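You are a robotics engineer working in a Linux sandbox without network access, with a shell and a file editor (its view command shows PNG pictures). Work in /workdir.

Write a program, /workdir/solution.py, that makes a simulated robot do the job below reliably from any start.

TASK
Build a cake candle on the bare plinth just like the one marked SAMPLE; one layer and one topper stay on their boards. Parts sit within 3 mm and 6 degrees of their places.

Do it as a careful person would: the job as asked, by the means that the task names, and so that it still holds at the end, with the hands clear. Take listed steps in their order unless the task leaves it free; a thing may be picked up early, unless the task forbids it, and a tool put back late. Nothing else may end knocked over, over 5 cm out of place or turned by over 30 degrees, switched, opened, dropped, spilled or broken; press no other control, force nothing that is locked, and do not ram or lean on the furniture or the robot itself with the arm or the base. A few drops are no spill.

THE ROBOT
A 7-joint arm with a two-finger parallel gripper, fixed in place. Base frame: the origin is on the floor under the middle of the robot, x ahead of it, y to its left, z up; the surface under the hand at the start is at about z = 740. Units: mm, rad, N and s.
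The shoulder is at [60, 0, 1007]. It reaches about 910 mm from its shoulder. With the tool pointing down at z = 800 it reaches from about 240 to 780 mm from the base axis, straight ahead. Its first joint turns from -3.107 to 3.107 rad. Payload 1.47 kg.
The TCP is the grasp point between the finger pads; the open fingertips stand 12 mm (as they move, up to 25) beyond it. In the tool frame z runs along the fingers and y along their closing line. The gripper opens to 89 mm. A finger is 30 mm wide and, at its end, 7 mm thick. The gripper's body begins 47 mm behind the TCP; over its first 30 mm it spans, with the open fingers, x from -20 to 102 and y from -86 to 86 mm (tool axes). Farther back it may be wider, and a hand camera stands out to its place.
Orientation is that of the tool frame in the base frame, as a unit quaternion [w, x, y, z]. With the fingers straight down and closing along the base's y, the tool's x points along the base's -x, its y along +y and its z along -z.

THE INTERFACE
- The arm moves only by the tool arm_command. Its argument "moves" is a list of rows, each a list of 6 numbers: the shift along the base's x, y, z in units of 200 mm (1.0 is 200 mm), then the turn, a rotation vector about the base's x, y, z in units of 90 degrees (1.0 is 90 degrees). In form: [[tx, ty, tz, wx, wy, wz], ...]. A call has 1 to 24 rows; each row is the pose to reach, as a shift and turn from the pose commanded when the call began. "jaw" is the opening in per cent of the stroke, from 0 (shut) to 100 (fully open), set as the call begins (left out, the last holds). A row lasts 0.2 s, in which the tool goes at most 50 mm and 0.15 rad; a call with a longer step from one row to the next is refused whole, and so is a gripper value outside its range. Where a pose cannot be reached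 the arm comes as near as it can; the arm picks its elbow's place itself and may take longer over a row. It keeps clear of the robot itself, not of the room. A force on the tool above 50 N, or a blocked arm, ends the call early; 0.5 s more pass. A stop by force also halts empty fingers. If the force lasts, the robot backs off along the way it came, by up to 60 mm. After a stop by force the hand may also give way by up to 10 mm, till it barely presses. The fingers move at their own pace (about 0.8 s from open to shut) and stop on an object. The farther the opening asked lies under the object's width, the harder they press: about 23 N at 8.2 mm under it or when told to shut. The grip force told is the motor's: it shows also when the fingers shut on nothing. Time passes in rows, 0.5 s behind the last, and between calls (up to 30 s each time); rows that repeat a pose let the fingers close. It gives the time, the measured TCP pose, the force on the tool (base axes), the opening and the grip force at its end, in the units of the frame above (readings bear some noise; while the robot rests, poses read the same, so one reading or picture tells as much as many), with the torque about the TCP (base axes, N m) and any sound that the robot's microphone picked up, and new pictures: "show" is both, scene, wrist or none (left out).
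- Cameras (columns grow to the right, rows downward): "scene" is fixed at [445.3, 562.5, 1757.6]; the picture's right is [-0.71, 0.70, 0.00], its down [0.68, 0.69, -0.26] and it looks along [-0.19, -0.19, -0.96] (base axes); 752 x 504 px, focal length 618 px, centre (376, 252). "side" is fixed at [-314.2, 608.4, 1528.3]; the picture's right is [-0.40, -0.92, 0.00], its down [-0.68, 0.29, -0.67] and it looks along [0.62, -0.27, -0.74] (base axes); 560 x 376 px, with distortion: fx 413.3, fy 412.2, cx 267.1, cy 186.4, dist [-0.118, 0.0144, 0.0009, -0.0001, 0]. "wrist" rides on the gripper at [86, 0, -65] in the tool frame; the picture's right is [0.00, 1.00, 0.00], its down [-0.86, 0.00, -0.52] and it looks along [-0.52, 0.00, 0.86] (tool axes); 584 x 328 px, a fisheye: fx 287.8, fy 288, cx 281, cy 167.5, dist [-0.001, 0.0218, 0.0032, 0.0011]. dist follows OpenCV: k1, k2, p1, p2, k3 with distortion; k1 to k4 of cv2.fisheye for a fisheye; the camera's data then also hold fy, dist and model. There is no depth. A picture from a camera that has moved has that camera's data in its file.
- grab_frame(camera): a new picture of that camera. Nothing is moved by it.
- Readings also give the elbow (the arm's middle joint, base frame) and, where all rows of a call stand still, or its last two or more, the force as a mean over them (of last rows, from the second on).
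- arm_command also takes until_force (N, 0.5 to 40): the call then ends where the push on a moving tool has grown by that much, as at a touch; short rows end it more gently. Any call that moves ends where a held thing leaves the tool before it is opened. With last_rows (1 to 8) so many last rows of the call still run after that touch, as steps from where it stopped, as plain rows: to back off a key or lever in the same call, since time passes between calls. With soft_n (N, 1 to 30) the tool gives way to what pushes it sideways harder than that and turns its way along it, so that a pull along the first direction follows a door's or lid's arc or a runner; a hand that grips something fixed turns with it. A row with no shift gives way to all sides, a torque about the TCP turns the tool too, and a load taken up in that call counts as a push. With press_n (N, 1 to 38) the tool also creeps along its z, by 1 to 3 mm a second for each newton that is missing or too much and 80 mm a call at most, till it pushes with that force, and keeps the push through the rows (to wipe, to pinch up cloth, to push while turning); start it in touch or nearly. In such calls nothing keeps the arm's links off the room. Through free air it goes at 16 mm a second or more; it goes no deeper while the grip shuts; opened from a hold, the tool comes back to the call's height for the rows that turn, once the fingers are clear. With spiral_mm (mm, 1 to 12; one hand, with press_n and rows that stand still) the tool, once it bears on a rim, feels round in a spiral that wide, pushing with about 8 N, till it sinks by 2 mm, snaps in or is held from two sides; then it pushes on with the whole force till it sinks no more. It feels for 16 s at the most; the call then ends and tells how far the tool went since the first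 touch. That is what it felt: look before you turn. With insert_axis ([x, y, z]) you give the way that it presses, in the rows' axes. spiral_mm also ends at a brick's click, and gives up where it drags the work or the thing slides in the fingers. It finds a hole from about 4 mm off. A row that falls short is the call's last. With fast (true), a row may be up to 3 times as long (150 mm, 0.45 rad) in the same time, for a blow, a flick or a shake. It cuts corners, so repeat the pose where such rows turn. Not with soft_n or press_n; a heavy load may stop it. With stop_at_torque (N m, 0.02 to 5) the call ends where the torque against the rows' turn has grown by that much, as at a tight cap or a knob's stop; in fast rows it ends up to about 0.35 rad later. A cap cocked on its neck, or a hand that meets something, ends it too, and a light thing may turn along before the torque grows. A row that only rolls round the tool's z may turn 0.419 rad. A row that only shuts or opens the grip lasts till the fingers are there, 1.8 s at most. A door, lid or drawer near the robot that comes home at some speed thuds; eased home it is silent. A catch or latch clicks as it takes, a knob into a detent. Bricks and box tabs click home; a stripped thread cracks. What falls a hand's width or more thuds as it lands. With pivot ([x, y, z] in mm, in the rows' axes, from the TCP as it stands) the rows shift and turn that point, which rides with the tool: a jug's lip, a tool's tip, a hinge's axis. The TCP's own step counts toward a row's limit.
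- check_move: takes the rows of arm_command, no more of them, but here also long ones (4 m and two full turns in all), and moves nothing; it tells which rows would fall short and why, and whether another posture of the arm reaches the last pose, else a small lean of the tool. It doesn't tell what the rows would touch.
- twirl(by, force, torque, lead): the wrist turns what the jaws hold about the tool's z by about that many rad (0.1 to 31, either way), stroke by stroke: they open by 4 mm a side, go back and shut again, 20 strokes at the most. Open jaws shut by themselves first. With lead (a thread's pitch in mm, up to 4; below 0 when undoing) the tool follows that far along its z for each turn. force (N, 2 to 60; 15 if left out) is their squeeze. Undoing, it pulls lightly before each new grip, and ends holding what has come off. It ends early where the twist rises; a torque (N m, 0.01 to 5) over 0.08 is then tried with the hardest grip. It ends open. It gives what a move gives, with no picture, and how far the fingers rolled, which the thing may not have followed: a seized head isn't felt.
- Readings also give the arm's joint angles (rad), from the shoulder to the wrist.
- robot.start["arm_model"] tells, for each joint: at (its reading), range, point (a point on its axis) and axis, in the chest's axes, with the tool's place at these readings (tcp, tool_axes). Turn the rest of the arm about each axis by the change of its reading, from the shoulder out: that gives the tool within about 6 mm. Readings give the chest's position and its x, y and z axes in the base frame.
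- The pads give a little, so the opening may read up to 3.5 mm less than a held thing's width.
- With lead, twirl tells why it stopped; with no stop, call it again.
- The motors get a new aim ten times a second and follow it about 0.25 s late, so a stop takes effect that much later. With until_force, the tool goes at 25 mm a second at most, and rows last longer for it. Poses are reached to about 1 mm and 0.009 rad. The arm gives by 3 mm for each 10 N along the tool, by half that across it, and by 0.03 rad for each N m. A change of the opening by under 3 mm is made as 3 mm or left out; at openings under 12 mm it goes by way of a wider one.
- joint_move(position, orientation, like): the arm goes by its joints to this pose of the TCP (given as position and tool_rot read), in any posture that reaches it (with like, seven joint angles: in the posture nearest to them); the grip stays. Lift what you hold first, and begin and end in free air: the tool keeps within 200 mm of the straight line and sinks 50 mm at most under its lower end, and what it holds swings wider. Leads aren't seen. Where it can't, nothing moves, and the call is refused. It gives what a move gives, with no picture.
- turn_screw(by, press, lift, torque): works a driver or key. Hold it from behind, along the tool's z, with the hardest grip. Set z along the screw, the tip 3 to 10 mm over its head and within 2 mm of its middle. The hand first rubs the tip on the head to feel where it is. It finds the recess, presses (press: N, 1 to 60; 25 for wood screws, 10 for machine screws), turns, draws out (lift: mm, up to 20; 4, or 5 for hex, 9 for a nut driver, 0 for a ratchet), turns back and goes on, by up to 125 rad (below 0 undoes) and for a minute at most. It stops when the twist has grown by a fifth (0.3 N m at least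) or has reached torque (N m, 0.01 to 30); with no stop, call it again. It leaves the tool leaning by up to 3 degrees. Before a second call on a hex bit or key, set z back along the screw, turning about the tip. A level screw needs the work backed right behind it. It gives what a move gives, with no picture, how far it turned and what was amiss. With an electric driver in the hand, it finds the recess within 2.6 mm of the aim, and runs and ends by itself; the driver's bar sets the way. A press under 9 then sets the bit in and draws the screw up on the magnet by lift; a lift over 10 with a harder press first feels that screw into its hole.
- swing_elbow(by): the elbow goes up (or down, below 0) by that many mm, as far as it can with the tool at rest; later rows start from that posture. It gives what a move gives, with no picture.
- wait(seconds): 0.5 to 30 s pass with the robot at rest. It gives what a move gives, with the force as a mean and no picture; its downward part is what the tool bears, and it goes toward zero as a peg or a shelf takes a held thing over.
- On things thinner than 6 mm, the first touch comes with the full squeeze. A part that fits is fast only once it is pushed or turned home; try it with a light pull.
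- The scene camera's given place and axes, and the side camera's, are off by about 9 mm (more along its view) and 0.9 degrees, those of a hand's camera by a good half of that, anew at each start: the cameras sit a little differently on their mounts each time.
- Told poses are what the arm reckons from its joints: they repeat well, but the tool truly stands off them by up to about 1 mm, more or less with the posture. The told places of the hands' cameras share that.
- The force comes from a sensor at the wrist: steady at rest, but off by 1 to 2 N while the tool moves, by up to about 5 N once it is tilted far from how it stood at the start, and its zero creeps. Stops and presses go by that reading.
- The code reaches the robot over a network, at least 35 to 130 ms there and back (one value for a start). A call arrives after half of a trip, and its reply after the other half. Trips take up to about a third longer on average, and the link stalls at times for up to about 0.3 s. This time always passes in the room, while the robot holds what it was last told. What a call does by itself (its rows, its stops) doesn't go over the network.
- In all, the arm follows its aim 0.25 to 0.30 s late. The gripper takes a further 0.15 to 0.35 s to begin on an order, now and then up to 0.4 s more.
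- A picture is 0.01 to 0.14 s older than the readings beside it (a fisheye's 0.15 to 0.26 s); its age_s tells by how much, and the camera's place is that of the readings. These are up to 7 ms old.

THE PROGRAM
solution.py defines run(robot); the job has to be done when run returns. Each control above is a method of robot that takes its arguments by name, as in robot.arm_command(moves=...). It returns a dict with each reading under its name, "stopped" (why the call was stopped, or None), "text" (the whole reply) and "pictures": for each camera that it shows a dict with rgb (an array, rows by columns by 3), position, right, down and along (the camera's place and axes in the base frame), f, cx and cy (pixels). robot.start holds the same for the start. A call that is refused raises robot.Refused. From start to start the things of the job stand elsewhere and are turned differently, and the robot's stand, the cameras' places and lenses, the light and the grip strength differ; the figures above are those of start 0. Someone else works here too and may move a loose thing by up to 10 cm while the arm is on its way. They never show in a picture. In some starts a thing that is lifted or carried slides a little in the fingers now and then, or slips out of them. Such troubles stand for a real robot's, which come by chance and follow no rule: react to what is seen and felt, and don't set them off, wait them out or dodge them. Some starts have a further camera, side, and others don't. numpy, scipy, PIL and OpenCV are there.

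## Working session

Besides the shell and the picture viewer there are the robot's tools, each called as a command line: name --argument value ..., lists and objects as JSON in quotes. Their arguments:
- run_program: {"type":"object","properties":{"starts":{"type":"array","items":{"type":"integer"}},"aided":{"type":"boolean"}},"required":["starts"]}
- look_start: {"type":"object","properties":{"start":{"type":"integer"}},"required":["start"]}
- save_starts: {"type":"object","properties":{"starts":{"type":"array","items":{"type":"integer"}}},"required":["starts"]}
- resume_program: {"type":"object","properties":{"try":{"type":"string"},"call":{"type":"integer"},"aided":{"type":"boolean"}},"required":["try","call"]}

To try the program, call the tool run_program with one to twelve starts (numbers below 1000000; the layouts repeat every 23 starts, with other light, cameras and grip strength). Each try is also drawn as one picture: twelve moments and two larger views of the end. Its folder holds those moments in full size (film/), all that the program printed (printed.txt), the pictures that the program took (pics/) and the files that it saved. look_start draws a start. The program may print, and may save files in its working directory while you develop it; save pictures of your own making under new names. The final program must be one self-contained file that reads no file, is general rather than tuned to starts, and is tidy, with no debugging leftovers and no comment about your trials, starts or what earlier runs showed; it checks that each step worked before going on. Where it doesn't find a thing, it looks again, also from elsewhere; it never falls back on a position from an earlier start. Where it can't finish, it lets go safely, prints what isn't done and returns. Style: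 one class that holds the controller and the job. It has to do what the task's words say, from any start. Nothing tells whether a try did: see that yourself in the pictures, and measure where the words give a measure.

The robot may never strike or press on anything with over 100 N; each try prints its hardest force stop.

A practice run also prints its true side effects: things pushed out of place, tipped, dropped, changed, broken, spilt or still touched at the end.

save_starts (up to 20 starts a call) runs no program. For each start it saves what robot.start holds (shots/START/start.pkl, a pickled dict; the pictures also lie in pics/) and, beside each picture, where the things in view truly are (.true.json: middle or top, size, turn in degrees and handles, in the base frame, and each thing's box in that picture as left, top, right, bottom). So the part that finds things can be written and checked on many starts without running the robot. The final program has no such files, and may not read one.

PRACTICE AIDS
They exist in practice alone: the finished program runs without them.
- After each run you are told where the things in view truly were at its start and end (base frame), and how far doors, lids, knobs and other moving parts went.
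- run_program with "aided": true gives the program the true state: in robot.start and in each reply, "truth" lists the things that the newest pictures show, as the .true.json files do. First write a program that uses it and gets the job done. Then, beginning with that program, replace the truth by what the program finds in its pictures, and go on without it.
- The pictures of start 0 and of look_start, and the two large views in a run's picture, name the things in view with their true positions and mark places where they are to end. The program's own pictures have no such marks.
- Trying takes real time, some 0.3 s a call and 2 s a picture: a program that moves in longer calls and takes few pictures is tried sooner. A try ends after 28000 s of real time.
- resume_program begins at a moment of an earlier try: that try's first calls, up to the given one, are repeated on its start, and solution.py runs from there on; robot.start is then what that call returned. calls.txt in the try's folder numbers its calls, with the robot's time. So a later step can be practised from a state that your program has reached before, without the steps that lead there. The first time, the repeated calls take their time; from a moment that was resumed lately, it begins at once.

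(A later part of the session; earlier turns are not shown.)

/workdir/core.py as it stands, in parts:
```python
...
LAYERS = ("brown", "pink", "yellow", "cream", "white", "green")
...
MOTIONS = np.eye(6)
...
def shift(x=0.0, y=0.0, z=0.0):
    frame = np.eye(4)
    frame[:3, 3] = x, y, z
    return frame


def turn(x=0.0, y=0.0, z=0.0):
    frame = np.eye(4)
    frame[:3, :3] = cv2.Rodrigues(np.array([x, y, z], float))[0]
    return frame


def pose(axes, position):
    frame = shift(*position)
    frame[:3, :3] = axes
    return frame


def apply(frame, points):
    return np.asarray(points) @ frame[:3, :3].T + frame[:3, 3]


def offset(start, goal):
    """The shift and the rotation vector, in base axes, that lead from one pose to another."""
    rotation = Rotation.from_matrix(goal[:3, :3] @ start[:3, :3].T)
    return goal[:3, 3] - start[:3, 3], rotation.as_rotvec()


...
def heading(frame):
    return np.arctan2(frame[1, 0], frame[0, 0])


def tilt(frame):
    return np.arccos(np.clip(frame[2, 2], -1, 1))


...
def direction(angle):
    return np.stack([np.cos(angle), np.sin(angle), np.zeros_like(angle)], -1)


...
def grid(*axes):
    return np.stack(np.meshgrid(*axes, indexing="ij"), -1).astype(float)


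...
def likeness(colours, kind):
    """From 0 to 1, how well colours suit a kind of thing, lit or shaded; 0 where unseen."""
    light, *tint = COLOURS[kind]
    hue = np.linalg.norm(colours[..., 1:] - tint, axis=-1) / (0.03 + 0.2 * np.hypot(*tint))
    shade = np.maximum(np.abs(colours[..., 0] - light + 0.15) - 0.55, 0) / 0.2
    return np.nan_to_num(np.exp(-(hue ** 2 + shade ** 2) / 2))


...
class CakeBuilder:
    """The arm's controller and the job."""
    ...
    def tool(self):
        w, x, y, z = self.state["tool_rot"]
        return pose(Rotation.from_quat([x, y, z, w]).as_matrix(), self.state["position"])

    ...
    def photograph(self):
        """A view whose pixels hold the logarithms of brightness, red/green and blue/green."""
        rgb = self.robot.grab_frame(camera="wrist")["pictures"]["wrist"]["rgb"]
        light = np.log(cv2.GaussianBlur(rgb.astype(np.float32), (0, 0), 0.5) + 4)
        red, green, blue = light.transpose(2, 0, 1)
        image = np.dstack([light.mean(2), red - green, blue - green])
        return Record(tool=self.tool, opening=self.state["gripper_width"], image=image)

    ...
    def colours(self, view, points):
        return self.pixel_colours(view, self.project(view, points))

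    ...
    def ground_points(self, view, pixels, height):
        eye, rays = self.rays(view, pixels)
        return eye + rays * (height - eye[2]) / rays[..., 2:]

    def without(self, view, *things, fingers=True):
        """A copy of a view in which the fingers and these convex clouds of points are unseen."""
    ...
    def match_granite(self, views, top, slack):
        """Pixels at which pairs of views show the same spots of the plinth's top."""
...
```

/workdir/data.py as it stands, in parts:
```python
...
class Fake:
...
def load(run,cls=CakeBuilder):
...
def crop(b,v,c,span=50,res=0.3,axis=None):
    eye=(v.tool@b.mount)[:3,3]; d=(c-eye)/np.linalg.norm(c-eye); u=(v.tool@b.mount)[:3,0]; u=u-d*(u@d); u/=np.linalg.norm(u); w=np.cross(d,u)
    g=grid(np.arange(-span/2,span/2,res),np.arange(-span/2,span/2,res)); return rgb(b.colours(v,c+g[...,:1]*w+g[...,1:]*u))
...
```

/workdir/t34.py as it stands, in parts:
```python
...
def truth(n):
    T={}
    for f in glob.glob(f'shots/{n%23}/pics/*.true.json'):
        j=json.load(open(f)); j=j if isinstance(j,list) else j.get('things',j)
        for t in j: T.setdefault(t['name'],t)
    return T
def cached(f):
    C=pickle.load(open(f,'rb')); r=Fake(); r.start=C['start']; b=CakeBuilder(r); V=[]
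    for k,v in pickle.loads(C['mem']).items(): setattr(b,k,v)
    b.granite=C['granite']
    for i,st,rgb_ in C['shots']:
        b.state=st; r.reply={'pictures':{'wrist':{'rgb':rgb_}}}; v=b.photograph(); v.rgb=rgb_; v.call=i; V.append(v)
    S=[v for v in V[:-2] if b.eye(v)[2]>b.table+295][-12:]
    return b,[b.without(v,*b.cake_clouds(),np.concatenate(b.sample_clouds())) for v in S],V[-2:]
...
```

View /workdir/v/a.png

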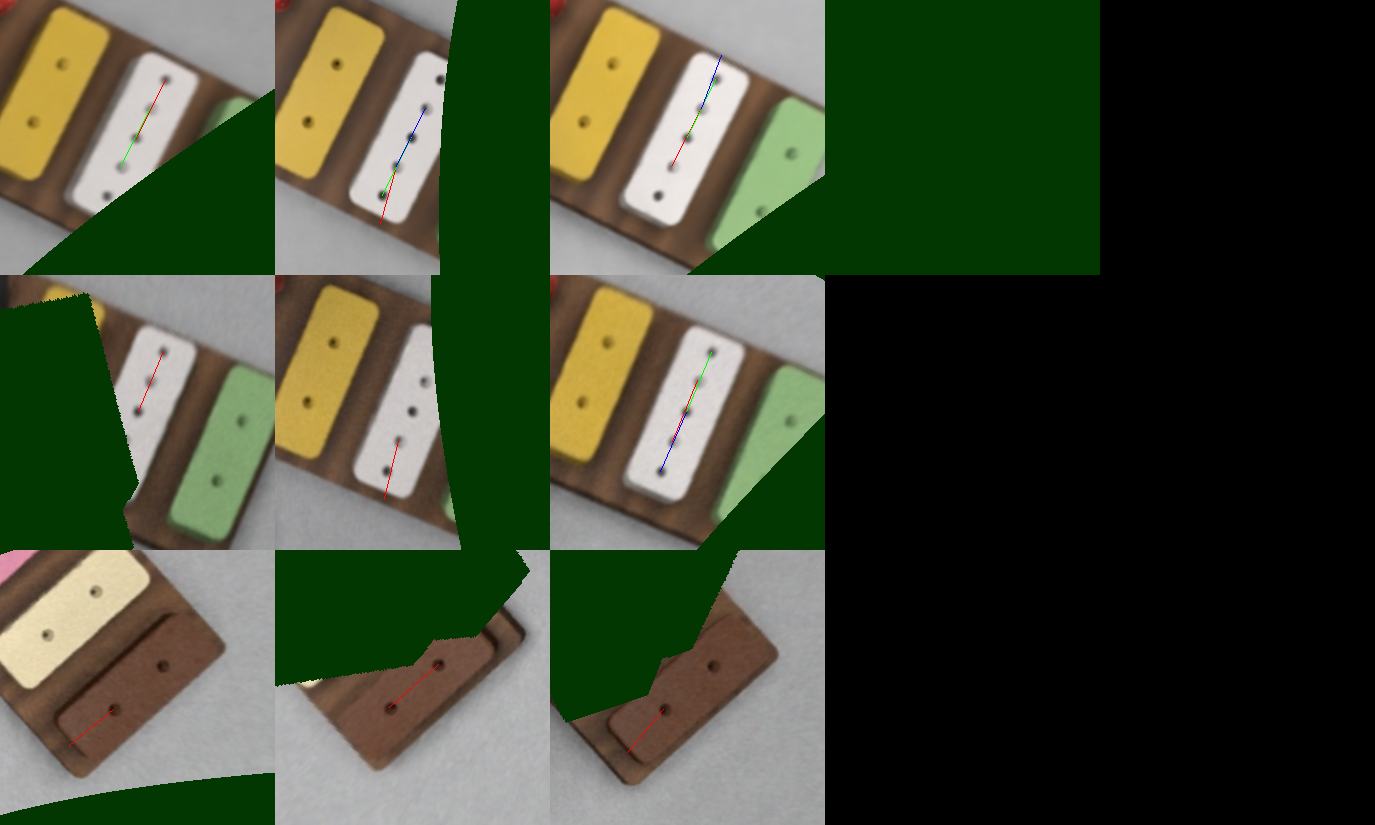

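```bash
cd /workdir && cat > t36.py <<'E'
from t34 import *
def one(f):
    b,S,I=cached(f); t=truth(int(f[:-4].split('start')[1]))['brown wax layer']
    top=shift(*t['centre'][:2],b.table+24)@turn(z=np.radians(t['yaw']))
    spots=grid(np.linspace(-55,55,21),(-16,-12,-9,9,12,16),[0]); o=[]; w=[]
    for v in S:
        face=b.colours(v,apply(top,spots))[:,:,0]
        if np.isfinite(face).all(): o.append(np.median(face,(0,1)))
        for B in b.boards:
            c=b.colours(v,apply(B,grid(np.linspace(-80,80,33),np.linspace(-140,140,57),[12])[:,:,0])); m=likeness(c,'wood')>0.3
            if m.sum()>200: w.append(np.median(c[m],0))
    return f[6:-4],np.array(o),np.array(w)
if __name__=='__main__':
    with mp.Pool(2) as pool: R=pool.map(one,sorted(glob.glob('cache/*.pkl')),1)
    for f,o,w in R:
        if len(o) and len(w): print(f,len(o),o.mean(0),o.std(0)[1:],'wood',np.median(w,0),w.std(0)[1:],'ang',np.degrees(np.arctan2(-o[:,2],o[:,1])).round().astype(int),np.degrees(np.arctan2(-w[:,2],w[:,1])).min().round())
E
python3 t36.py
```

```text
012_start142 2 [-0.59  0.32 -0.19] [0.04 0.04] wood [-0.75  0.29 -0.25] [0.02 0.03] ang [33 27] 36.0
012_start149 4 [-0.59  0.35 -0.23] [0.01 0.02] wood [-0.7   0.29 -0.26] [0.02 0.03] ang [35 34 30 35] 36.0
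012_start155 2 [-0.7   0.36 -0.24] [0. 0.] wood [-0.63  0.29 -0.25] [0.01 0.02] ang [34 33] 38.0
013_start162 2 [-0.61  0.35 -0.22] [0. 0.] wood [-0.67  0.29 -0.24] [0.01 0.02] ang [32 32] 34.0
013_start165 2 [-0.69  0.36 -0.23] [0.01 0.  ] wood [-0.7   0.29 -0.23] [0.02 0.03] ang [32 32] 33.0
013_start169 2 [-0.61  0.35 -0.22] [0.01 0.02] wood [-0.69  0.3  -0.25] [0.01 0.03] ang [33 30] 34.0
013_start170 3 [-0.61  0.35 -0.22] [0.02 0.02] wood [-0.74  0.29 -0.24] [0.02 0.03] ang [33 30 33] 32.0
013_start178 2 [-0.67  0.35 -0.23] [0. 0.] wood [-0.66  0.29 -0.24] [0.02 0.03] ang [34 33] 34.0
013_start181 2 [-0.66  0.36 -0.23] [0.   0.01] wood [-0.7   0.29 -0.24] [0.02 0.03] ang [33 32] 35.0
015_start184 1 [-0.56  0.35 -0.22] [0. 0.] wood [-0.71  0.3  -0.24] [0.02 0.03] ang [32] 33.0
015_start186 2 [-0.69  0.37 -0.23] [0. 0.] wood [-0.73  0.29 -0.23] [0.02 0.04] ang [33 32] 31.0
015_start187 3 [-0.71  0.36 -0.23] [0.02 0.02] wood [-0.76  0.29 -0.25] [0.02 0.03] ang [33 33 31] 32.0
015_start189 4 [-0.55  0.34 -0.21] [0.03 0.04] wood [-0.66  0.28 -0.24] [0.02 0.03] ang [33 33 25 32] 32.0
017_start190 4 [-0.67  0.34 -0.21] [0.03 0.04] wood [-0.75  0.29 -0.24] [0.02 0.04] ang [33 33 26 32] 28.0
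017_start191 3 [-0.55  0.35 -0.22] [0.02 0.02] wood [-0.65  0.29 -0.24] [0.02 0.03] ang [33 30 33] 34.0
017_start197 2 [-0.55  0.35 -0.22] [0.01 0.01] wood [-0.65  0.29 -0.23] [0.02 0.03] ang [31 32] 34.0
017_start199 1 [-0.56  0.36 -0.22] [0. 0.] wood [-0.69  0.29 -0.23] [0.02 0.03] ang [32] 33.0
017_start200 2 [-0.57  0.36 -0.23] [0.   0.01] wood [-0.7   0.29 -0.23] [0.02 0.03] ang [34 33] 34.0
017_start202 3 [-0.58  0.35 -0.21] [0.02 0.02] wood [-0.75  0.29 -0.23] [0.02 0.03] ang [32 29 32] 32.0
017_start203 3 [-0.61  0.36 -0.24] [0.01 0.01] wood [-0.68  0.29 -0.25] [0.02 0.04] ang [33 34 34] 27.0
017_start206 5 [-0.58  0.35 -0.22] [0.02 0.02] wood [-0.66  0.29 -0.24] [0.02 0.03] ang [33 32 33 29 32] 33.0
020_start211 2 [-0.69  0.36 -0.23] [0.   0.01] wood [-0.71  0.3  -0.25] [0.02 0.03] ang [34 32] 37.0
020_start218 4 [-0.64  0.34 -0.21] [0.02 0.02] wood [-0.68  0.29 -0.24] [0.02 0.02] ang [31 33 32 30] 34.0
020_start219 3 [-0.61  0.35 -0.23] [0.01 0.01] wood [-0.69  0.3  -0.24] [0.02 0.03] ang [34 33 32] 34.0
020_start221 2 [-0.63  0.35 -0.22] [0.   0.01] wood [-0.71  0.29 -0.24] [0.02 0.03] ang [33 32] 32.0
020_start224 2 [-0.65  0.36 -0.23] [0.   0.01] wood [-0.67  0.3  -0.25] [0.02 0.03] ang [34 32] 30.0
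020_start227 2 [-0.62  0.35 -0.21] [0.   0.01] wood [-0.7   0.29 -0.24] [0.02 0.03] ang [31 32] 32.0
021_start211 2 [-0.69  0.36 -0.23] [0.01 0.01] wood [-0.72  0.3  -0.25] [0.02 0.03] ang [34 32] 38.0
021_start218 4 [-0.65  0.35 -0.21] [0.02 0.02] wood [-0.68  0.29 -0.24] [0.02 0.03] ang [31 33 32 30] 34.0
021_start219 3 [-0.62  0.35 -0.23] [0.01 0.01] wood [-0.69  0.3  -0.24] [0.02 0.03] ang [34 33 31] 34.0
021_start227 2 [-0.62  0.35 -0.21] [0.   0.01] wood [-0.7   0.28 -0.24] [0.02 0.03] ang [31 32] 32.0
022_start230 4 [-0.63  0.35 -0.22] [0.03 0.03] wood [-0.71  0.29 -0.25] [0.02 0.04] ang [34 33 28 32] 28.0
022_start231 2 [-0.68  0.35 -0.22] [0. 0.] wood [-0.7   0.29 -0.24] [0.02 0.03] ang [32 31] 36.0
022_start232 7 [-0.62  0.34 -0.21] [0.03 0.03] wood [-0.71  0.3  -0.24] [0.03 0.03] ang [26 32 33 29 33 33 33] 32.0
022_start233 1 [-0.56  0.35 -0.21] [0. 0.] wood [-0.67  0.29 -0.23] [0.02 0.03] ang [31] 31.0
022_start234 2 [-0.63  0.36 -0.23] [0. 0.] wood [-0.66  0.3  -0.23] [0.02 0.03] ang [33 33] 34.0
022_start241 4 [-0.65  0.35 -0.22] [0.02 0.02] wood [-0.72  0.29 -0.24] [0.02 0.03] ang [32 34 33 31] 36.0
022_start242 3 [-0.68  0.37 -0.25] [0. 0.] wood [-0.67  0.3  -0.25] [0.02 0.03] ang [34 34 33] 34.0
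022_start244 2 [-0.69  0.35 -0.22] [0.01 0.01] wood [-0.78  0.29 -0.24] [0.03 0.03] ang [33 32] 33.0
022_start247 3 [-0.71  0.36 -0.24] [0.01 0.01] wood [-0.69  0.3  -0.25] [0.02 0.03] ang [33 32 34] 32.0
022_start250 2 [-0.69  0.36 -0.23] [0. 0.] wood [-0.73  0.29 -0.25] [0.01 0.03] ang [33 33] 36.0
022_start251 3 [-0.67  0.35 -0.21] [0.02 0.02] wood [-0.7   0.29 -0.22] [0.02 0.03] ang [33 30 31] 32.0
022_start252 4 [-0.58  0.35 -0.22] [0.01 0.01] wood [-0.75  0.29 -0.23] [0.01 0.03] ang [33 32 31 31] 33.0
```

```bash
cd /workdir && grep -n -E "white|lowered|pushed|spiral|plinth" runs/022_start234/notes.txt | sed -n 1,200p | cut -c1-150 | awk 'NR>12' | head -60; cat lg.py nt.sh; grep -h -E "lowered (brown|pink|yellow|cream|white)" runs/02[12]_*/notes.txt | awk '{print $4}' | sort -n | tail -8
```

```text
70: 266 pick white [-30.0, 0.0, 24.1] 0.0 
71: 269 close white 0.77 [-1.4, 1.8, 0.0]
72: 275 plinth ((0.162), 12) [550.8, 488.5]
73: 277 lowered white 41.1 0.0
74: 278 pushed 38.7
75: 289 measured white 0.78 ((0.78), (0.8), 7) [287.8, 701.2, 757.8]
76: 289 measured white 0.78 ((0.78), (0.8), 8) [287.8, 701.2, 757.8]
77: 289 measured white 0.42 ((0.42), (0.44), 13) [293.2, 693.4, 757.1]
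78: 289 measured white 0.41 ((0.41), (0.44), 9) [282.5, 709.5, 757.2]
79: 289 measured white 0.78 ((0.78), (0.79), 7) [287.8, 701.1, 757.8]
80: 289 seat white [-156.7, 299.7, -52.0, 79.6]
81: 289 pick white [-45.0, -0.0, 24.1] 0.0 
82: 292 close white 0.79 [-0.9, -0.5, 0.0]
83: 298 plinth ((0.143), 12) [551.6, 488.8]
84: 300 lowered white 38.2 0.0
85: 301 pushed 35.5
86: 336 measured white 0.87 ((0.87), (0.88), 6) [288.8, 701.8, 756.1]
87: 336 measured white 0.87 ((0.87), (0.88), 6) [288.8, 701.8, 756.1]
88: 336 measured white 0.42 ((0.36), (0.42), 30) [299.3, 691.4, 722.6]
89: 336 measured white 0.43 ((0.37), (0.43), 34) [275.4, 715.2, 717.2]
90: 336 measured white 0.4 ((0.29), (0.4), 40) [293.3, 701.7, 668.8]
91: 336 seat white [-152.3, 301.8, -52.0, 80.0]
92: 336 pick white [-45.0, 0.0, 24.1] 0.0 
93: 339 close white 0.76 [0.5, 0.6, 0.0]
94: 345 plinth ((0.147), 12) [551.3, 488.7]
95: 347 lowered white 34.2 0.0
96: 348 pushed -0.6
97: 354 measured white 0.8 ((0.8), (0.8), 0) [551.1, 488.5, 806.9]
98: 354 measured white 0.8 ((0.8), (0.8), 0) [551.1, 488.5, 806.9]
99: 354 measured white 0.48 ((0.48), (0.37), 21) [541.8, 484.5, 806.6]
100: 354 measured white 0.39 ((0.33), (0.39), 24) [539.6, 488.2, 822.1]
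101: 354 measured white 0.69 ((0.69), (0.69), 2) [527.1, 478.2, 806.7]
102: 354 seat white [0.6, 0.4, -0.0, 0.5]
108: 367 plinth ((0.266), 12) [551.7, 488.8]
109: 369 lowered heart -0.6 0.0
118: 388 plinth ((0.125), 12) [549.4, 489.0]
119: 390 lowered strawberry 0.1 0.0
128: 410 plinth ((0.148), 12) [551.4, 488.5]
129: 412 lowered macaron 5.5 0.0
130: 413 pushed -0.0
139: 432 plinth ((0.254), 12) [551.3, 488.7]
140: 434 lowered swirl 0.1 0.0
149: 453 plinth ((0.136), 12) [550.9, 489.1]
150: 455 lowered swirl 0.8 0.0
import pickle,sys,numpy as np,glob
L=pickle.load(open(glob.glob('runs/*'+sys.argv[1]+'/log.pkl')[-1],'rb'))
for a in sys.argv[2:]:
    lo,hi=(map(int,a.split('-')) if '-' in a else (int(a),int(a)))
    for i in range(lo,min(hi+1,len(L))):
        e=L[i]; r=e['reply']; k={n:(len(v) if n=='moves' else v) for n,v in e['args'].items()}
        extra=[l for l in r.get('text','').split('\n') if l and l.split(':')[0] not in('time','position','tool_rot','contact_force','moment','gripper_width','grasp_force','joint angles','elbow','chest position','chest axes') and not l.startswith('joints allow') and 'picture' not in l]
        print(i,e['call'][:5],k,r.get('position',''),r.get('contact_force',''),r.get('gripper_width',''),np.round(r.get('joint angles',[]),1).tolist(),e.get('refused',''),*[x[:260] for x in extra])
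#!/bin/bash
# short notes after forced drops
for r in "$@"; do f=$(ls -d runs/*$r | tail -1); echo "== $f"; awk '/FORCED|slipped/{on=1} on&&!/ plinth \(|close |measured|slipped/{print} /seat/{split($0,a,"[][,]"); if (a[2]*a[2]+a[3]*a[3]<9 && a[4]*a[4]<9) on=0}' $f/notes.txt | cut -c1-150 | awk '!(/ seat / && !/\[-?[0-2]\.[0-9], -?[0-2]\.[0-9],/)'; done
4.4
5.5
6.3
7.4
34.2
38.2
41.1
61.8
```

```bash
cd /workdir && cat > t37.py <<'E'
# error of first measurement of every board part: straight settle vs along the line of sight
from t34 import *
import re
def one(run):
    L=pickle.load(open(f'runs/{run}/log.pkl','rb')); T=truth(int(run.split('start')[1])); out=[]; seen=set(); st=None; tools=[]
    for i,e in enumerate(L):
        r=e['reply']
        if 'tool_rot' in r: st=r
        if e['call']=='grab_frame':
            w,x,y,z=st['tool_rot']; tools.append(pose(Rotation.from_quat([x,y,z,w]).as_matrix(),st['position']))
        if 'mem2' in e:
            m=pickle.loads(e['mem2']); N=[re.match(r'\s*\d+ measured (\w+) ([\d.]+) .*(\[[^\[]*\])$',a) for a in e.get('after',[])]; N=[n for n in N if n]
            if not N: continue
            n=max(N,key=lambda n:float(n[2])); k=n[1]; raw=np.array(eval(n[3]))
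            if k in seen or k not in LAYERS: continue
            seen.add(k); t=T[k+' wax layer']; P=[p for p in m['parts'] if p.kind==k][0].pose
            eye=np.mean([(t_@m['mount'])[:3,3] for t_ in tools[-2:]],0); ray=raw-eye; dz=P[2,3]-raw[2]
            e0=(raw-t['centre'])[:2]; e1=e0+dz*ray[:2]/ray[2]; u=direction(np.arctan2(ray[1],ray[0]))[:2]
            if np.linalg.norm(e0)<8: out.append((run[-3:],k,np.hypot(*ray[:2])/-ray[2],dz,e0@u,e1@u,e0@P[:2,0],e1@P[:2,0]))
    return out
R=[]
for run in sorted(p[5:] for p in glob.glob('runs/02[12]_*')+glob.glob('runs/017_*')): R+=one(run)
A=np.array([r[2:] for r in R])
for r in R:
    if r[2]>0.25: print(r[:2],np.round(r[2:],1))
for lo,hi in((0,.1),(.1,.25),(.25,2)):
    s=A[(A[:,0]>=lo)&(A[:,0]<hi)]; print(lo,len(s),'mean',s.mean(0),'rms',np.sqrt((s**2).mean(0)))
E
python3 t37.py
```

```text
Traceback (most recent call last):
  File "/workdir/t37.py", line 22, in <module>
    for run in sorted(p[5:] for p in glob.glob('runs/02[12]_*')+glob.glob('runs/017_*')): R+=one(run)
                                                                                             ~~~^^^^^
  File "/workdir/t37.py", line 16, in one
    seen.add(k); t=T[k+' wax layer']; P=[p for p in m['parts'] if p.kind==k][0].pose
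                                        ~~~~~~~~~~~~~~~~~~~~~~~~~~~~~~~~~~~~^^^
IndexError: list index out of range
```

```bash
cd /workdir && sed -i "s/            if k in seen or k not in LAYERS: continue/            if k in seen or k not in LAYERS or not [p for p in m['parts'] if p.kind==k]: continue/" t37.py && python3 t37.py
```

```text
0 109 mean [ 0.   -0.83  0.18  0.18 -0.12 -0.12] rms [0.   1.16 0.81 0.81 0.93 0.93]
0.1 0 mean [nan nan nan nan nan nan] rms [nan nan nan nan nan nan]
0.25 0 mean [nan nan nan nan nan nan] rms [nan nan nan nan nan nan]/workdir/t37.py:27: RuntimeWarning: Mean of empty slice.
  s=A[(A[:,0]>=lo)&(A[:,0]<hi)]; print(lo,len(s),'mean',s.mean(0),'rms',np.sqrt((s**2).mean(0)))
numpy/_core/_methods.py:136: RuntimeWarning: invalid value encountered in divide
  ret = um.true_divide(
```

```bash
cd /workdir && ls runs/022_start234; python3 - <<'E'
from t34 import *
T=truth(234); print(T['white wax layer']['centre'],T['white wax layer']['yaw'],T['cake plinth']['centre'])
E
python3 lg.py 022_start234 268-280 299-301 346-348 | cut -c1-230
```

```text
calls.txt
film
film.png
log.pkl
notes.txt
pics
printed.txt
solution.py
[284.0, 700.0, 758.0] -56.0 [493.0, 521.0, 791.0]
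268 arm_c {'moves': 4} [304.1, 671.8, 824.4] [0.6, 0.2, 0.4] 64.1 [1.2, 1.1, 0.2, 0.7, -0.2, 1.3, -0.9]  mean force: [0.64, 0.51, 0.2]
269 grab_ {'camera': 'wrist'}    []  taken
270 arm_c {'moves': 7, 'until_force': 7.0} [304.0, 672.3, 779.0] [0.3, 0.3, 0.3] 64.1 [1.1, 1.2, 0.2, 0.8, -0.2, 1.2, -0.9] 
271 arm_c {'moves': 3, 'jaw': 0.0} [304.0, 672.4, 779.3] [0.2, 0.2, 0.4] 49.9 [1.1, 1.2, 0.2, 0.8, -0.2, 1.2, -0.9]  mean force: [0.2, 0.09, 0.55]
272 arm_c {'moves': 3} [303.4, 671.9, 824.3] [0.2, 0.5, -0.4] 49.9 [1.2, 1.2, 0.2, 0.7, -0.2, 1.3, -0.9] 
273 arm_c {'moves': 2} [299.6, 662.3, 880.8] [0.1, 0.2, 0.0] 49.9 [1.1, 1.0, 0.2, 0.7, -0.2, 1.4, -0.9] 
274 arm_c {'moves': 17} [471.4, 573.2, 880.5] [0.7, 0.1, -0.4] 49.9 [1.0, 1.1, -0.0, 0.7, 0.0, 1.4, 0.5]  mean force: [0.64, -0.03, -0.25]
275 grab_ {'camera': 'wrist'}    []  taken
276 arm_c {'moves': 5} [523.9, 476.4, 881.3] [0.2, -0.2, -0.1] 49.9 [0.9, 0.8, -0.1, 1.2, 0.1, 1.2, 0.4]  mean force: [0.67, -0.38, -0.29]
277 arm_c {'moves': 8, 'until_force': 7.0} [522.7, 476.7, 872.2] [-0.7, -0.5, 1.1] 49.9 [0.9, 0.8, -0.1, 1.2, 0.1, 1.2, 0.4]  stopped in row 3: the force on the tool changed by as much as was asked; the commanded pose now lies on 
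278 arm_c {'moves': 7, 'until_force': 14.0} [523.6, 477.1, 869.8] [-0.1, -0.1, 0.7] 49.9 [0.9, 0.8, -0.1, 1.2, 0.1, 1.2, 0.4]  stopped in row 3: the force on the tool changed by as much as was asked; the commanded pose now lies on
279 arm_c {'moves': 1} [523.7, 477.3, 881.1] [0.7, 0.5, 0.2] 49.9 [0.9, 0.8, -0.1, 1.2, 0.1, 1.2, 0.4] 
280 arm_c {'moves': 17} [300.4, 661.9, 881.2] [0.5, 0.1, -0.5] 49.9 [1.1, 1.0, 0.2, 0.7, -0.2, 1.4, -0.9]  mean force: [0.51, 0.17, -0.22]
299 arm_c {'moves': 6} [510.4, 471.4, 880.6] [0.6, 0.2, 0.0] 49.9 [0.8, 0.7, -0.0, 1.3, -0.0, 1.2, 0.4]  mean force: [0.55, -0.12, -0.05]
300 arm_c {'moves': 8, 'until_force': 7.0} [509.8, 471.6, 869.3] [-0.5, -0.7, 0.2] 49.9 [0.8, 0.7, -0.0, 1.3, 0.0, 1.1, 0.4]  stopped in row 3: the force on the tool changed by as much as was asked; the commanded pose now lies on 
301 arm_c {'moves': 7, 'until_force': 14.0} [509.4, 470.9, 866.6] [-0.9, -0.9, 0.1] 49.9 [0.8, 0.7, -0.0, 1.3, 0.0, 1.1, 0.4]  stopped in row 3: the force on the tool changed by as much as was asked; the commanded pose now lies on
346 arm_c {'moves': 5} [510.4, 470.7, 881.3] [0.4, 0.1, -0.3] 49.9 [0.8, 0.7, -0.0, 1.3, 0.0, 1.2, 0.4]  mean force: [0.43, -0.37, -0.22]
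347 arm_c {'moves': 8, 'until_force': 7.0} [509.7, 470.8, 865.3] [-0.5, -0.2, -0.1] 49.9 [0.9, 0.7, -0.1, 1.3, 0.1, 1.1, 0.4]  stopped in row 3: the force on the tool changed by as much as was asked; the commanded pose now lies on
348 arm_c {'moves': 6, 'until_force': 14.0} [509.8, 470.7, 830.5] [-2.4, -1.5, 1.3] 49.9 [0.9, 0.8, -0.1, 1.3, 0.1, 1.0, 0.4] 
```

```bash
cd /workdir && python3 - <<'E'
import pickle,glob,numpy as np
from t34 import *
for f in sorted(glob.glob('cache/02[12]*.pkl')):
    C=pickle.load(open(f,'rb')); m=pickle.loads(C['mem']); r=Fake(); r.start=C['start']; b=CakeBuilder(r); d=offset(b.mount,m['mount']); T=truth(int(f[:-4].split('start')[1]))
    print(f[6:-4],round(m['table'],1),d[0].round(1),np.degrees(d[1]).round(2),(m['plinth'][:2,3]-T['cake plinth']['centre'][:2]).round(1),round(np.hypot(*m['plinth'][:2,3])))
E
grep -E "measured|close|plinth" runs/022_start234/notes.txt | awk '$4>0.7 || /close|plinth/' | uniq -f1 | head -40 | cut -c1-100
```

```text
021_start211 740.9 [ 0.6 -0.9 -0.8] [ 0.2  -0.49  0.2 ] [-0.2  0.7] 718
021_start218 740.3 [  2.3   1.  -10.1] [ 0.09 -0.01 -0.49] [-0.1  0.6] 726
021_start219 739.3 [-2.8  5.6 -5.5] [-0.07  0.07 -0.06] [15.  50.1] 699
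021_start227 740.8 [ 6.2  3.7 -6.2] [-0.26  0.42 -0.5 ] [ 0.1 -0.1] 671
022_start230 740.3 [ 8.2 -0.1 -9.1] [ 0.47  0.65 -0.47] [-0.2 -0.7] 628
022_start231 738.6 [ 1.3  1.2 -7.1] [0.32 0.35 0.06] [-0.5 -0.2] 718
022_start232 739.2 [-7.2 -0.  -6. ] [ 0.26 -0.3  -0.11] [-93. -29.] 563
022_start233 740.2 [ 0.3 -2.   2. ] [-0.52 -0.05  0.24] [-65.3 -43. ] 516
022_start234 743.0 [ 1.8  2.4 -4.2] [-0.01  0.23 -0.18] [ 56.8 -33.5] 735
022_start241 738.2 [ 3.5 -0.3 -8.4] [0.35 0.35 0.22] [-0.  -0.1] 726
022_start242 740.5 [-7.1 -6.7  0.4] [-0.61 -0.14 -0.11] [-0.3 -0.7] 649
022_start244 740.5 [-3.6 -0.7 -0.8] [-0.09  0.18 -0.56] [0.4 0.8] 593
022_start247 741.2 [  8.6   1.  -10.1] [-0.24 -0.08 -0.01] [0.3 0. ] 665
022_start250 740.1 [-3.5  2.9  3.5] [0.05 0.16 0.22] [ 0.2 -0.6] 670
022_start251 739.9 [8.3 1.8 0.9] [-0.07 -0.2  -0.26] [0.6 0.3] 564
022_start252 739.6 [ 4.4 -1.  -0.9] [-0.51  0.31 -0.  ] [-0.5  0.1] 499
 124 measured brown 0.84 ((0.84), (0.85), 1) [700.3, 382.2, 756.1]
 128 measured cream 0.89 ((0.89), (0.9), 4) [640.2, 330.3, 756.3]
 128 measured cream 0.89 ((0.89), (0.9), 6) [640.2, 330.3, 756.3]
 131 close cream 0.86 [-0.2, 1.4, 0.0]
 145 measured brown 0.84 ((0.84), (0.85), 2) [700.4, 382.1, 756.0]
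 148 close brown 0.61 [-0.5, 0.5, 0.0]
 156 measured brown 0.85 ((0.85), (0.89), 4) [666.6, 353.5, 756.1]
 156 measured brown 0.86 ((0.86), (0.88), 2) [666.7, 353.5, 756.2]
 159 close brown 0.82 [-0.1, 2.0, 0.0]
 165 plinth ((1.057), 12) [550.1, 488.2]
 173 measured brown 0.81 ((0.81), (0.81), 1) [550.3, 487.0, 760.8]
 173 measured brown 0.81 ((0.81), (0.81), 2) [550.3, 487.0, 760.8]
 177 measured pink 0.92 ((0.92), (0.92), 1) [579.7, 278.3, 757.1]
 180 close pink 0.86 [-0.4, 0.8, 0.0]
 186 plinth ((0.317), 12) [549.9, 487.9]
 194 measured pink 0.92 ((0.92), (0.93), 2) [550.6, 487.0, 771.7]
 198 measured yellow 0.84 ((0.84), (0.84), 1) [219.7, 653.7, 757.9]
 201 close yellow 0.81 [-0.5, 0.6, 0.0]
 210 measured yellow 0.83 ((0.83), (0.86), 3) [476.7, 560.8, 744.6]
 213 close yellow 0.81 [-0.5, 0.1, 0.0]
 219 plinth ((0.131), 12) [550.6, 488.9]
 227 measured yellow 0.83 ((0.83), (0.85), 5) [551.0, 488.9, 784.2]
 231 measured cream 0.9 ((0.9), (0.9), 2) [379.4, 361.1, 744.5]
 234 close cream 0.86 [0.5, -0.3, 0.0]
 243 measured cream 0.89 ((0.89), (0.9), 5) [377.3, 360.8, 742.6]
 248 close cream 0.85 [1.2, -0.7, 0.0]
 254 plinth ((0.279), 12) [550.8, 488.5]
 262 measured cream 0.85 ((0.85), (0.87), 2) [550.7, 487.3, 796.1]
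 266 measured white 0.88 ((0.88), (0.88), 1) [287.3, 697.0, 757.5]
 269 close white 0.77 [-1.4, 1.8, 0.0]
 275 plinth ((0.162), 12) [550.8, 488.5]
 289 measured white 0.78 ((0.78), (0.8), 7) [287.8, 701.2, 757.8]
 289 measured white 0.78 ((0.78), (0.8), 8) [287.8, 701.2, 757.8]
 289 measured white 0.78 ((0.78), (0.79), 7) [287.8, 701.1, 757.8]
 292 close white 0.79 [-0.9, -0.5, 0.0]
 298 plinth ((0.143), 12) [551.6, 488.8]
 336 measured white 0.87 ((0.87), (0.88), 6) [288.8, 701.8, 756.1]
 339 close white 0.76 [0.5, 0.6, 0.0]
 345 plinth ((0.147), 12) [551.3, 488.7]
 354 measured white 0.8 ((0.8), (0.8), 0) [551.1, 488.5, 806.9]
```

```bash
cd /workdir && mkdir -p cache2 && cat > mk2.py <<'E'
import pickle,glob,os,sys,re,numpy as np
from core import *
for p in sorted(glob.glob('runs/01[357]_*')+glob.glob('runs/02[1-9]*')+glob.glob('runs/0[3-9]*')):
    out=f'cache2/{p[5:]}.pkl'
    if os.path.exists(out) or not os.path.exists(p+'/log.pkl'): continue
    L=pickle.load(open(p+'/log.pkl','rb')); shots=[]; st=L[0]['reply']; cal=None; pairs={}; mem=None
    if 'wrist' not in st.get('pictures',{}): continue
    for i,e in enumerate(L):
        r=e['reply']
        if 'tool_rot' in r: st=r
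        if e['call']=='grab_frame' and 'wrist' in r.get('pictures',{}):
            m=pickle.loads(e['mem']) if 'mem' in e else None
            if cal is None and m and m['plinth'] is not None: cal=shots[-19:]; mem=m
            shots.append((i,{k:st[k] for k in('position','tool_rot','gripper_width')},r['pictures']['wrist']['rgb']))
        N=[re.match(r'\s*\d+ measured (\w+) ([\d.]+) .*(\[[^\[]*\])$',a) for a in e.get('after',[])]; N=[n for n in N if n]
        if N:
            n=max(N,key=lambda n:float(n[2]))
            if n[1] not in pairs and float(n[2])>0.7: pairs[n[1]]=(np.array(eval(n[3])),shots[-2:])
    if cal:
        s=dict(L[0]['reply']); s['pictures']={k:v for k,v in s['pictures'].items() if k!='side'}
        pickle.dump(dict(start=s,mem=mem,cal=cal,pairs=pairs),open(out,'wb'))
    del L
E
python3 mk2.py; ls cache2 | wc -l
cat > t38.py <<'E'
from t34 import *
def views(b,shots):
    V=[]
    for i,st,rgb_ in shots:
        b.state=st; b.robot.reply={'pictures':{'wrist':{'rgb':rgb_}}}; V.append(b.photograph())
    return V
class B(CakeBuilder):
    def calibrate(self, views, top, w):
        def disagreement(change, mount, matches):
            self.mount = mount @ shift(*change[:3]) @ turn(*change[3:6] / 100)
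            spots = [[self.ground_points(view, pixels, top[2, 3] + change[6]*(w==0))
                      for view, pixels in match] for match in matches]
            return np.concatenate([(first - second)[:, :2].ravel() for first, second in spots])
        for slack in (4, 2):
            mount, matches = self.mount, self.match_granite(views, top, slack)
            fit = optimize.least_squares(disagreement, np.zeros(7), loss="cauchy", f_scale=slack / 8, args=(mount, matches))
            error = np.median(np.abs(disagreement(fit.x, mount, matches)))
            top = shift(z=fit.x[6]*(w==0)) @ top
        return top,error,len(matches)
def one(f):
    C=pickle.load(open(f,'rb')); r=Fake(); r.start=C['start']; b=B(r); T=truth(int(f[:-4].split('start')[1])); out=[]
    for k,v in C['mem'].items(): setattr(b,k,v)
    V=views(b,C['cal']); V=V[12:]+[b.without(v) for v in V[:12]]; m0,P0=b.mount,b.plinth; info=[]
    for w in (0,1):
        b.mount=m0; P=P0.copy()
        if w: P[2,3]=756
        P,e,n=b.calibrate(V,P,w); info+=[P[2,3]-756,e,n]; E=[]
        for k,(raw,shots) in C['pairs'].items():
            if k not in LAYERS: continue
            t=T[k+' wax layer']
            if np.linalg.norm((raw-t['centre'])[:2])>7: continue
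            F=shift(*raw)@turn(z=np.radians(t['yaw'])); F,q=b.fit(k,views(b,shots),F,MOTIONS[[0,1,2,5]])
            E.append(F[:3,3]+[0,0,6]-t['centre'])
        out.append(np.array(E).reshape(-1,3))
    return f[7:-4],info,out,np.hypot(*P0[:2,3])
if __name__=='__main__':
    with mp.Pool(2) as pool: R=pool.map(one,sorted(glob.glob('cache2/*.pkl')),1)
    for f,i,o,d in R:
        if len(o[0]): print(f,round(d),np.round(i,2),'xy max',[round(float(np.hypot(*e[:,:2].T).max()),1) for e in o],'z',[round(float(e[:,2].mean()),1) for e in o])
    for w in (0,1): E=np.concatenate([r[2][w] for r in R]); print(w,len(E),E.mean(0),np.sqrt((E**2).mean(0)))
E
timeout 560 python3 t38.py
```

```text
34
013_start162 719 [  0.75   0.3  138.     0.     0.31 135.  ] xy max [0.5, 0.6] z [2.4, 1.7]
013_start165 717 [  0.05   0.28 151.     0.     0.28 151.  ] xy max [0.9, 0.9] z [0.8, 0.8]
013_start169 640 [ -0.58   0.26 107.     0.     0.29 107.  ] xy max [1.2, 1.2] z [-0.0, 0.6]
013_start170 647 [  1.27   0.3  130.     0.     0.31 130.  ] xy max [2.1, 2.1] z [1.6, 0.4]
013_start178 666 [ -0.05   0.21 131.     0.     0.21 131.  ] xy max [1.0, 1.0] z [0.7, 0.7]
013_start181 671 [  0.54   0.27 130.     0.     0.27 129.  ] xy max [1.0, 1.0] z [1.4, 0.9]
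015_start184 628 [  0.35   0.21 133.     0.     0.2  134.  ] xy max [1.1, 1.0] z [0.6, 0.3]
015_start186 640 [  0.38   0.2  134.     0.     0.21 134.  ] xy max [1.1, 1.1] z [0.7, 0.3]
015_start187 594 [ -1.38   0.21 104.     0.     0.3  104.  ] xy max [1.7, 1.6] z [-0.6, 0.9]
015_start189 529 [-0.88  0.24 92.    0.    0.28 93.  ] xy max [0.6, 0.5] z [0.1, 1.1]
017_start190 491 [-0.35  0.21 91.    0.    0.21 91.  ] xy max [2.0, 1.9] z [0.0, 0.5]
017_start191 566 [ -1.14   0.21 105.     0.     0.26 105.  ] xy max [1.5, 1.7] z [-0.1, 1.1]
017_start197 547 [-0.62  0.23 91.    0.    0.23 91.  ] xy max [1.1, 1.1] z [-0.0, 0.7]
017_start199 628 [  0.82   0.2  130.     0.     0.22 130.  ] xy max [1.0, 1.0] z [1.5, 0.6]
017_start200 604 [ -0.04   0.21 120.     0.     0.21 120.  ] xy max [0.4, 0.4] z [0.7, 0.7]
017_start202 616 [  0.76   0.29 134.     0.     0.31 134.  ] xy max [0.7, 0.8] z [2.4, 1.5]
017_start203 597 [ 0.54  0.33 90.    0.    0.32 90.  ] xy max [0.6, 0.6] z [1.3, 0.7]
017_start206 498 [-0.22  0.19 91.    0.    0.2  91.  ] xy max [1.6, 1.6] z [0.0, 0.3]
021_start211 718 [  0.86   0.27 150.     0.     0.29 150.  ] xy max [1.2, 1.2] z [1.5, 0.7]
021_start218 726 [  0.35   0.3  136.     0.     0.31 136.  ] xy max [0.7, 0.6] z [1.4, 1.0]
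021_start219 699 [ -0.69   0.33 141.     0.     0.33 139.  ] xy max [2.5, 2.6] z [0.4, 1.1]
021_start227 671 [  0.75   0.22 128.     0.     0.25 128.  ] xy max [0.7, 0.5] z [1.5, 0.7]
022_start230 628 [  0.33   0.25 111.     0.     0.27 111.  ] xy max [1.0, 1.0] z [1.6, 1.3]
022_start231 718 [ -1.31   0.24 151.     0.     0.28 149.  ] xy max [0.9, 1.3] z [0.2, 1.5]
022_start232 563 [ -0.83   0.23 105.     0.     0.25 105.  ] xy max [0.7, 0.7] z [-0.4, 0.5]
022_start233 516 [ 0.22  0.24 91.    0.    0.24 91.  ] xy max [2.1, 2.2] z [0.7, 0.4]
022_start234 735 [  2.98   0.49 110.     0.     0.55 109.  ] xy max [4.3, 3.9] z [4.8, 1.6]
022_start241 726 [ -1.82   0.42 129.     0.     0.46 131.  ] xy max [1.4, 1.5] z [-1.3, 0.5]
022_start242 649 [  0.54   0.29 105.     0.     0.29 105.  ] xy max [1.3, 1.2] z [1.4, 0.9]
022_start244 593 [  0.48   0.18 104.     0.     0.18 104.  ] xy max [0.9, 0.9] z [1.2, 0.6]
022_start247 665 [  1.23   0.27 129.     0.     0.32 127.  ] xy max [0.9, 1.1] z [2.4, 0.9]
022_start250 670 [  0.11   0.22 124.     0.     0.22 124.  ] xy max [1.3, 1.3] z [0.8, 0.6]
022_start251 564 [ -0.04   0.24 105.     0.     0.24 105.  ] xy max [0.7, 0.8] z [0.3, 0.4]
022_start252 499 [-0.42  0.19 91.    0.    0.21 91.  ] xy max [0.7, 0.8] z [0.3, 0.8]
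0 160 [ 0.04 -0.25  0.91] [0.69 0.84 1.57]
1 160 [ 0.05 -0.23  0.81] [0.73 0.82 1.11]
```

```bash
cd /workdir && cat > t39.py <<'E'
from t38 import *
for run in sys.argv[1:]:
    f=glob.glob(f'cache2/*{run}.pkl')[-1]
    C=pickle.load(open(f,'rb')); r=Fake(); r.start=C['start']; b=B(r); T=truth(int(f[:-4].split('start')[1]))
    for k,v in C['mem'].items(): setattr(b,k,v)
    V=views(b,C['cal']); V=V[12:]+[b.without(v) for v in V[:12]]
    for i,v in enumerate(V): v.i=i
    M=b.match_granite(V,b.plinth,4); D={}
    for (v1,p1),(v2,p2) in M:
        d=(b.ground_points(v2,p2,b.plinth[2,3])-b.ground_points(v1,p1,b.plinth[2,3]))[:,:2]
        D.setdefault(v2.i,[]).append(np.median(d,0)); D.setdefault(v1.i,[]).append(-np.median(d,0))
    print(run)
    for i in sorted(D): print(i,len(D[i]),np.mean(D[i],0),'eye',(b.eye(V[i])-b.plinth[:3,3]).round(),'tilt',round(np.pi-tilt(V[i].tool),2),'head',round(heading(V[i].tool),1),'reach',round(np.hypot(*V[i].tool[:2,3])))
    for k,(raw,shots) in C['pairs'].items():
        if k in LAYERS: print(k,(raw+[0,0,6]-T[k+' wax layer']['centre']).round(1),raw.round(),end='; ')
    print()
E
python3 t39.py 234 241
```

```text
234
0 16 [ 0.38 -1.  ] eye [-51.  50. 227.] tilt 0.34 head 0.8 reach 673
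1 16 [0.13 0.52] eye [104. -44. 198.] tilt 0.01 head -0.4 reach 750
2 16 [0.06 0.1 ] eye [  -3. -118.  203.] tilt 0.0 head -1.6 reach 718
3 16 [-0.02 -0.29] eye [ 45.  47. 207.] tilt 0.22 head 0.8 reach 730
4 15 [-0.19 -0.18] eye [ 47. -51. 227.] tilt 0.34 head 0.8 reach 680
5 16 [-0.3  -0.18] eye [-18.  45. 218.] tilt 0.31 head 2.0 reach 730
6 16 [-1.39 -0.21] eye [-112.   -4.  197.] tilt 0.01 head -3.1 reach 715
7 4 [-0.66  2.73] eye [-118. -350.  295.] tilt 0.53 head 0.4 reach 413
9 16 [-0.32 -0.91] eye [-445.  -95.  295.] tilt 0.54 head 1.5 reach 367
10 16 [0.01 0.23] eye [-429.   35.  296.] tilt 0.34 head 1.5 reach 477
11 9 [1.01 0.85] eye [-165.  -74.  296.] tilt 0.34 head 0.9 reach 506
12 14 [-0.1   2.75] eye [   3. -303.  296.] tilt 0.34 head 0.4 reach 523
13 15 [ 0.29 -0.  ] eye [ 125. -258.  295.] tilt 0.53 head 0.4 reach 672
14 14 [ 1.01 -1.  ] eye [-86.  29. 296.] tilt 0.54 head 0.9 reach 654
15 15 [ 0.1  -0.24] eye [-415.  164.  295.] tilt 0.54 head 1.5 reach 626
16 15 [ 0.17 -0.17] eye [-401.  293.  296.] tilt 0.54 head 1.5 reach 754
17 15 [0.18 0.18] eye [ -4. 131. 295.] tilt 0.54 head 0.9 reach 784
18 12 [-0.32 -0.74] eye [ 246. -214.  295.] tilt 0.54 head 0.4 reach 802
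brown [ 0.3 -2.8  4.1] [700. 382. 756.]; cream [ 1.2 -2.7  4.3] [640. 330. 756.]; pink [ 0.7 -1.7  5.1] [580. 278. 757.]; yellow [ 2.7 -1.3  5.9] [220. 654. 758.]; white [ 3.3 -3.   5.5] [287. 697. 758.]; 
241
0 16 [-0.15 -0.08] eye [-58.  38. 236.] tilt 0.34 head 1.0 reach 664
1 16 [ 0.06 -0.71] eye [117. -25. 205.] tilt 0.0 head -0.2 reach 740
2 16 [-0.09 -0.86] eye [  21. -123.  211.] tilt 0.0 head -1.4 reach 703
3 16 [-0.43 -0.38] eye [ 37.  55. 217.] tilt 0.23 head 1.0 reach 721
4 16 [-0.41  0.25] eye [ 59. -39. 236.] tilt 0.34 head 1.0 reach 675
5 16 [-0.37  0.34] eye [-29.  42. 226.] tilt 0.31 head 2.2 reach 722
6 16 [0.33 0.34] eye [-115.  -31.  205.] tilt 0.0 head -2.9 reach 702
7 16 [-0.42 -0.08] eye [ -28. -386.  305.] tilt 0.54 head 0.5 reach 413
9 16 [-0.3  -0.39] eye [-390. -181.  305.] tilt 0.54 head 1.6 reach 362
10 16 [ 0.63 -0.17] eye [-394.  -48.  304.] tilt 0.33 head 1.6 reach 472
12 16 [-0.67 -0.83] eye [  87. -323.  305.] tilt 0.34 head 0.5 reach 524
13 16 [-0.25  0.75] eye [ 199. -261.  304.] tilt 0.54 head 0.5 reach 672
14 16 [-0.    0.12] eye [-51.  -8. 305.] tilt 0.54 head 1.1 reach 650
15 16 [-0.18 -0.09] eye [-399.   78.  305.] tilt 0.55 head 1.6 reach 619
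16 16 [-0.38  0.16] eye [-402.  211.  304.] tilt 0.54 head 1.6 reach 750
17 16 [0.64 1.45] eye [ 13. 106. 305.] tilt 0.54 head 1.1 reach 780
18 16 [1.98 0.16] eye [ 313. -199.  304.] tilt 0.53 head 0.5 reach 801
brown [-1.1 -0.3 -1.6] [740. 399. 750.]; cream [-0.1 -1.  -1.7] [667. 366. 750.]; pink [-0.2 -0.5 -1.1] [594. 334. 751.]; yellow [ 0.1 -1.4 -0.3] [183. 646. 752.]; white [-0.2 -0.6 -1.1] [247. 693. 751.]; 
```

```bash
cd /workdir && ls runs/022_start234/film | head -20; cat > t40.py <<'E'
from t38 import *
f='cache2/022_start234.pkl'
C=pickle.load(open(f,'rb')); r=Fake(); r.start=C['start']; b=B(r)
for k,v in C['mem'].items(): setattr(b,k,v)
V=views(b,C['cal']); V=V[12:]+V[:12]
im=[crop(b,V[i],b.plinth[:3,3],300,1.0) for i in (0,1,2,6,7,12,9,13,14,15,17,18)]
cv2.imwrite('v/a.png',np.vstack([np.hstack(im[i:i+4]) for i in (0,4,8)])[...,::-1])
E
python3 t40.py
```

```text
00_0s.png
01_23s.png
02_52s.png
03_98s.png
04_129s.png
05_188s.png
06_273s.png
07_340s.png
08_422s.png
09_550s.png
10_694s.png
11_823s.png
```

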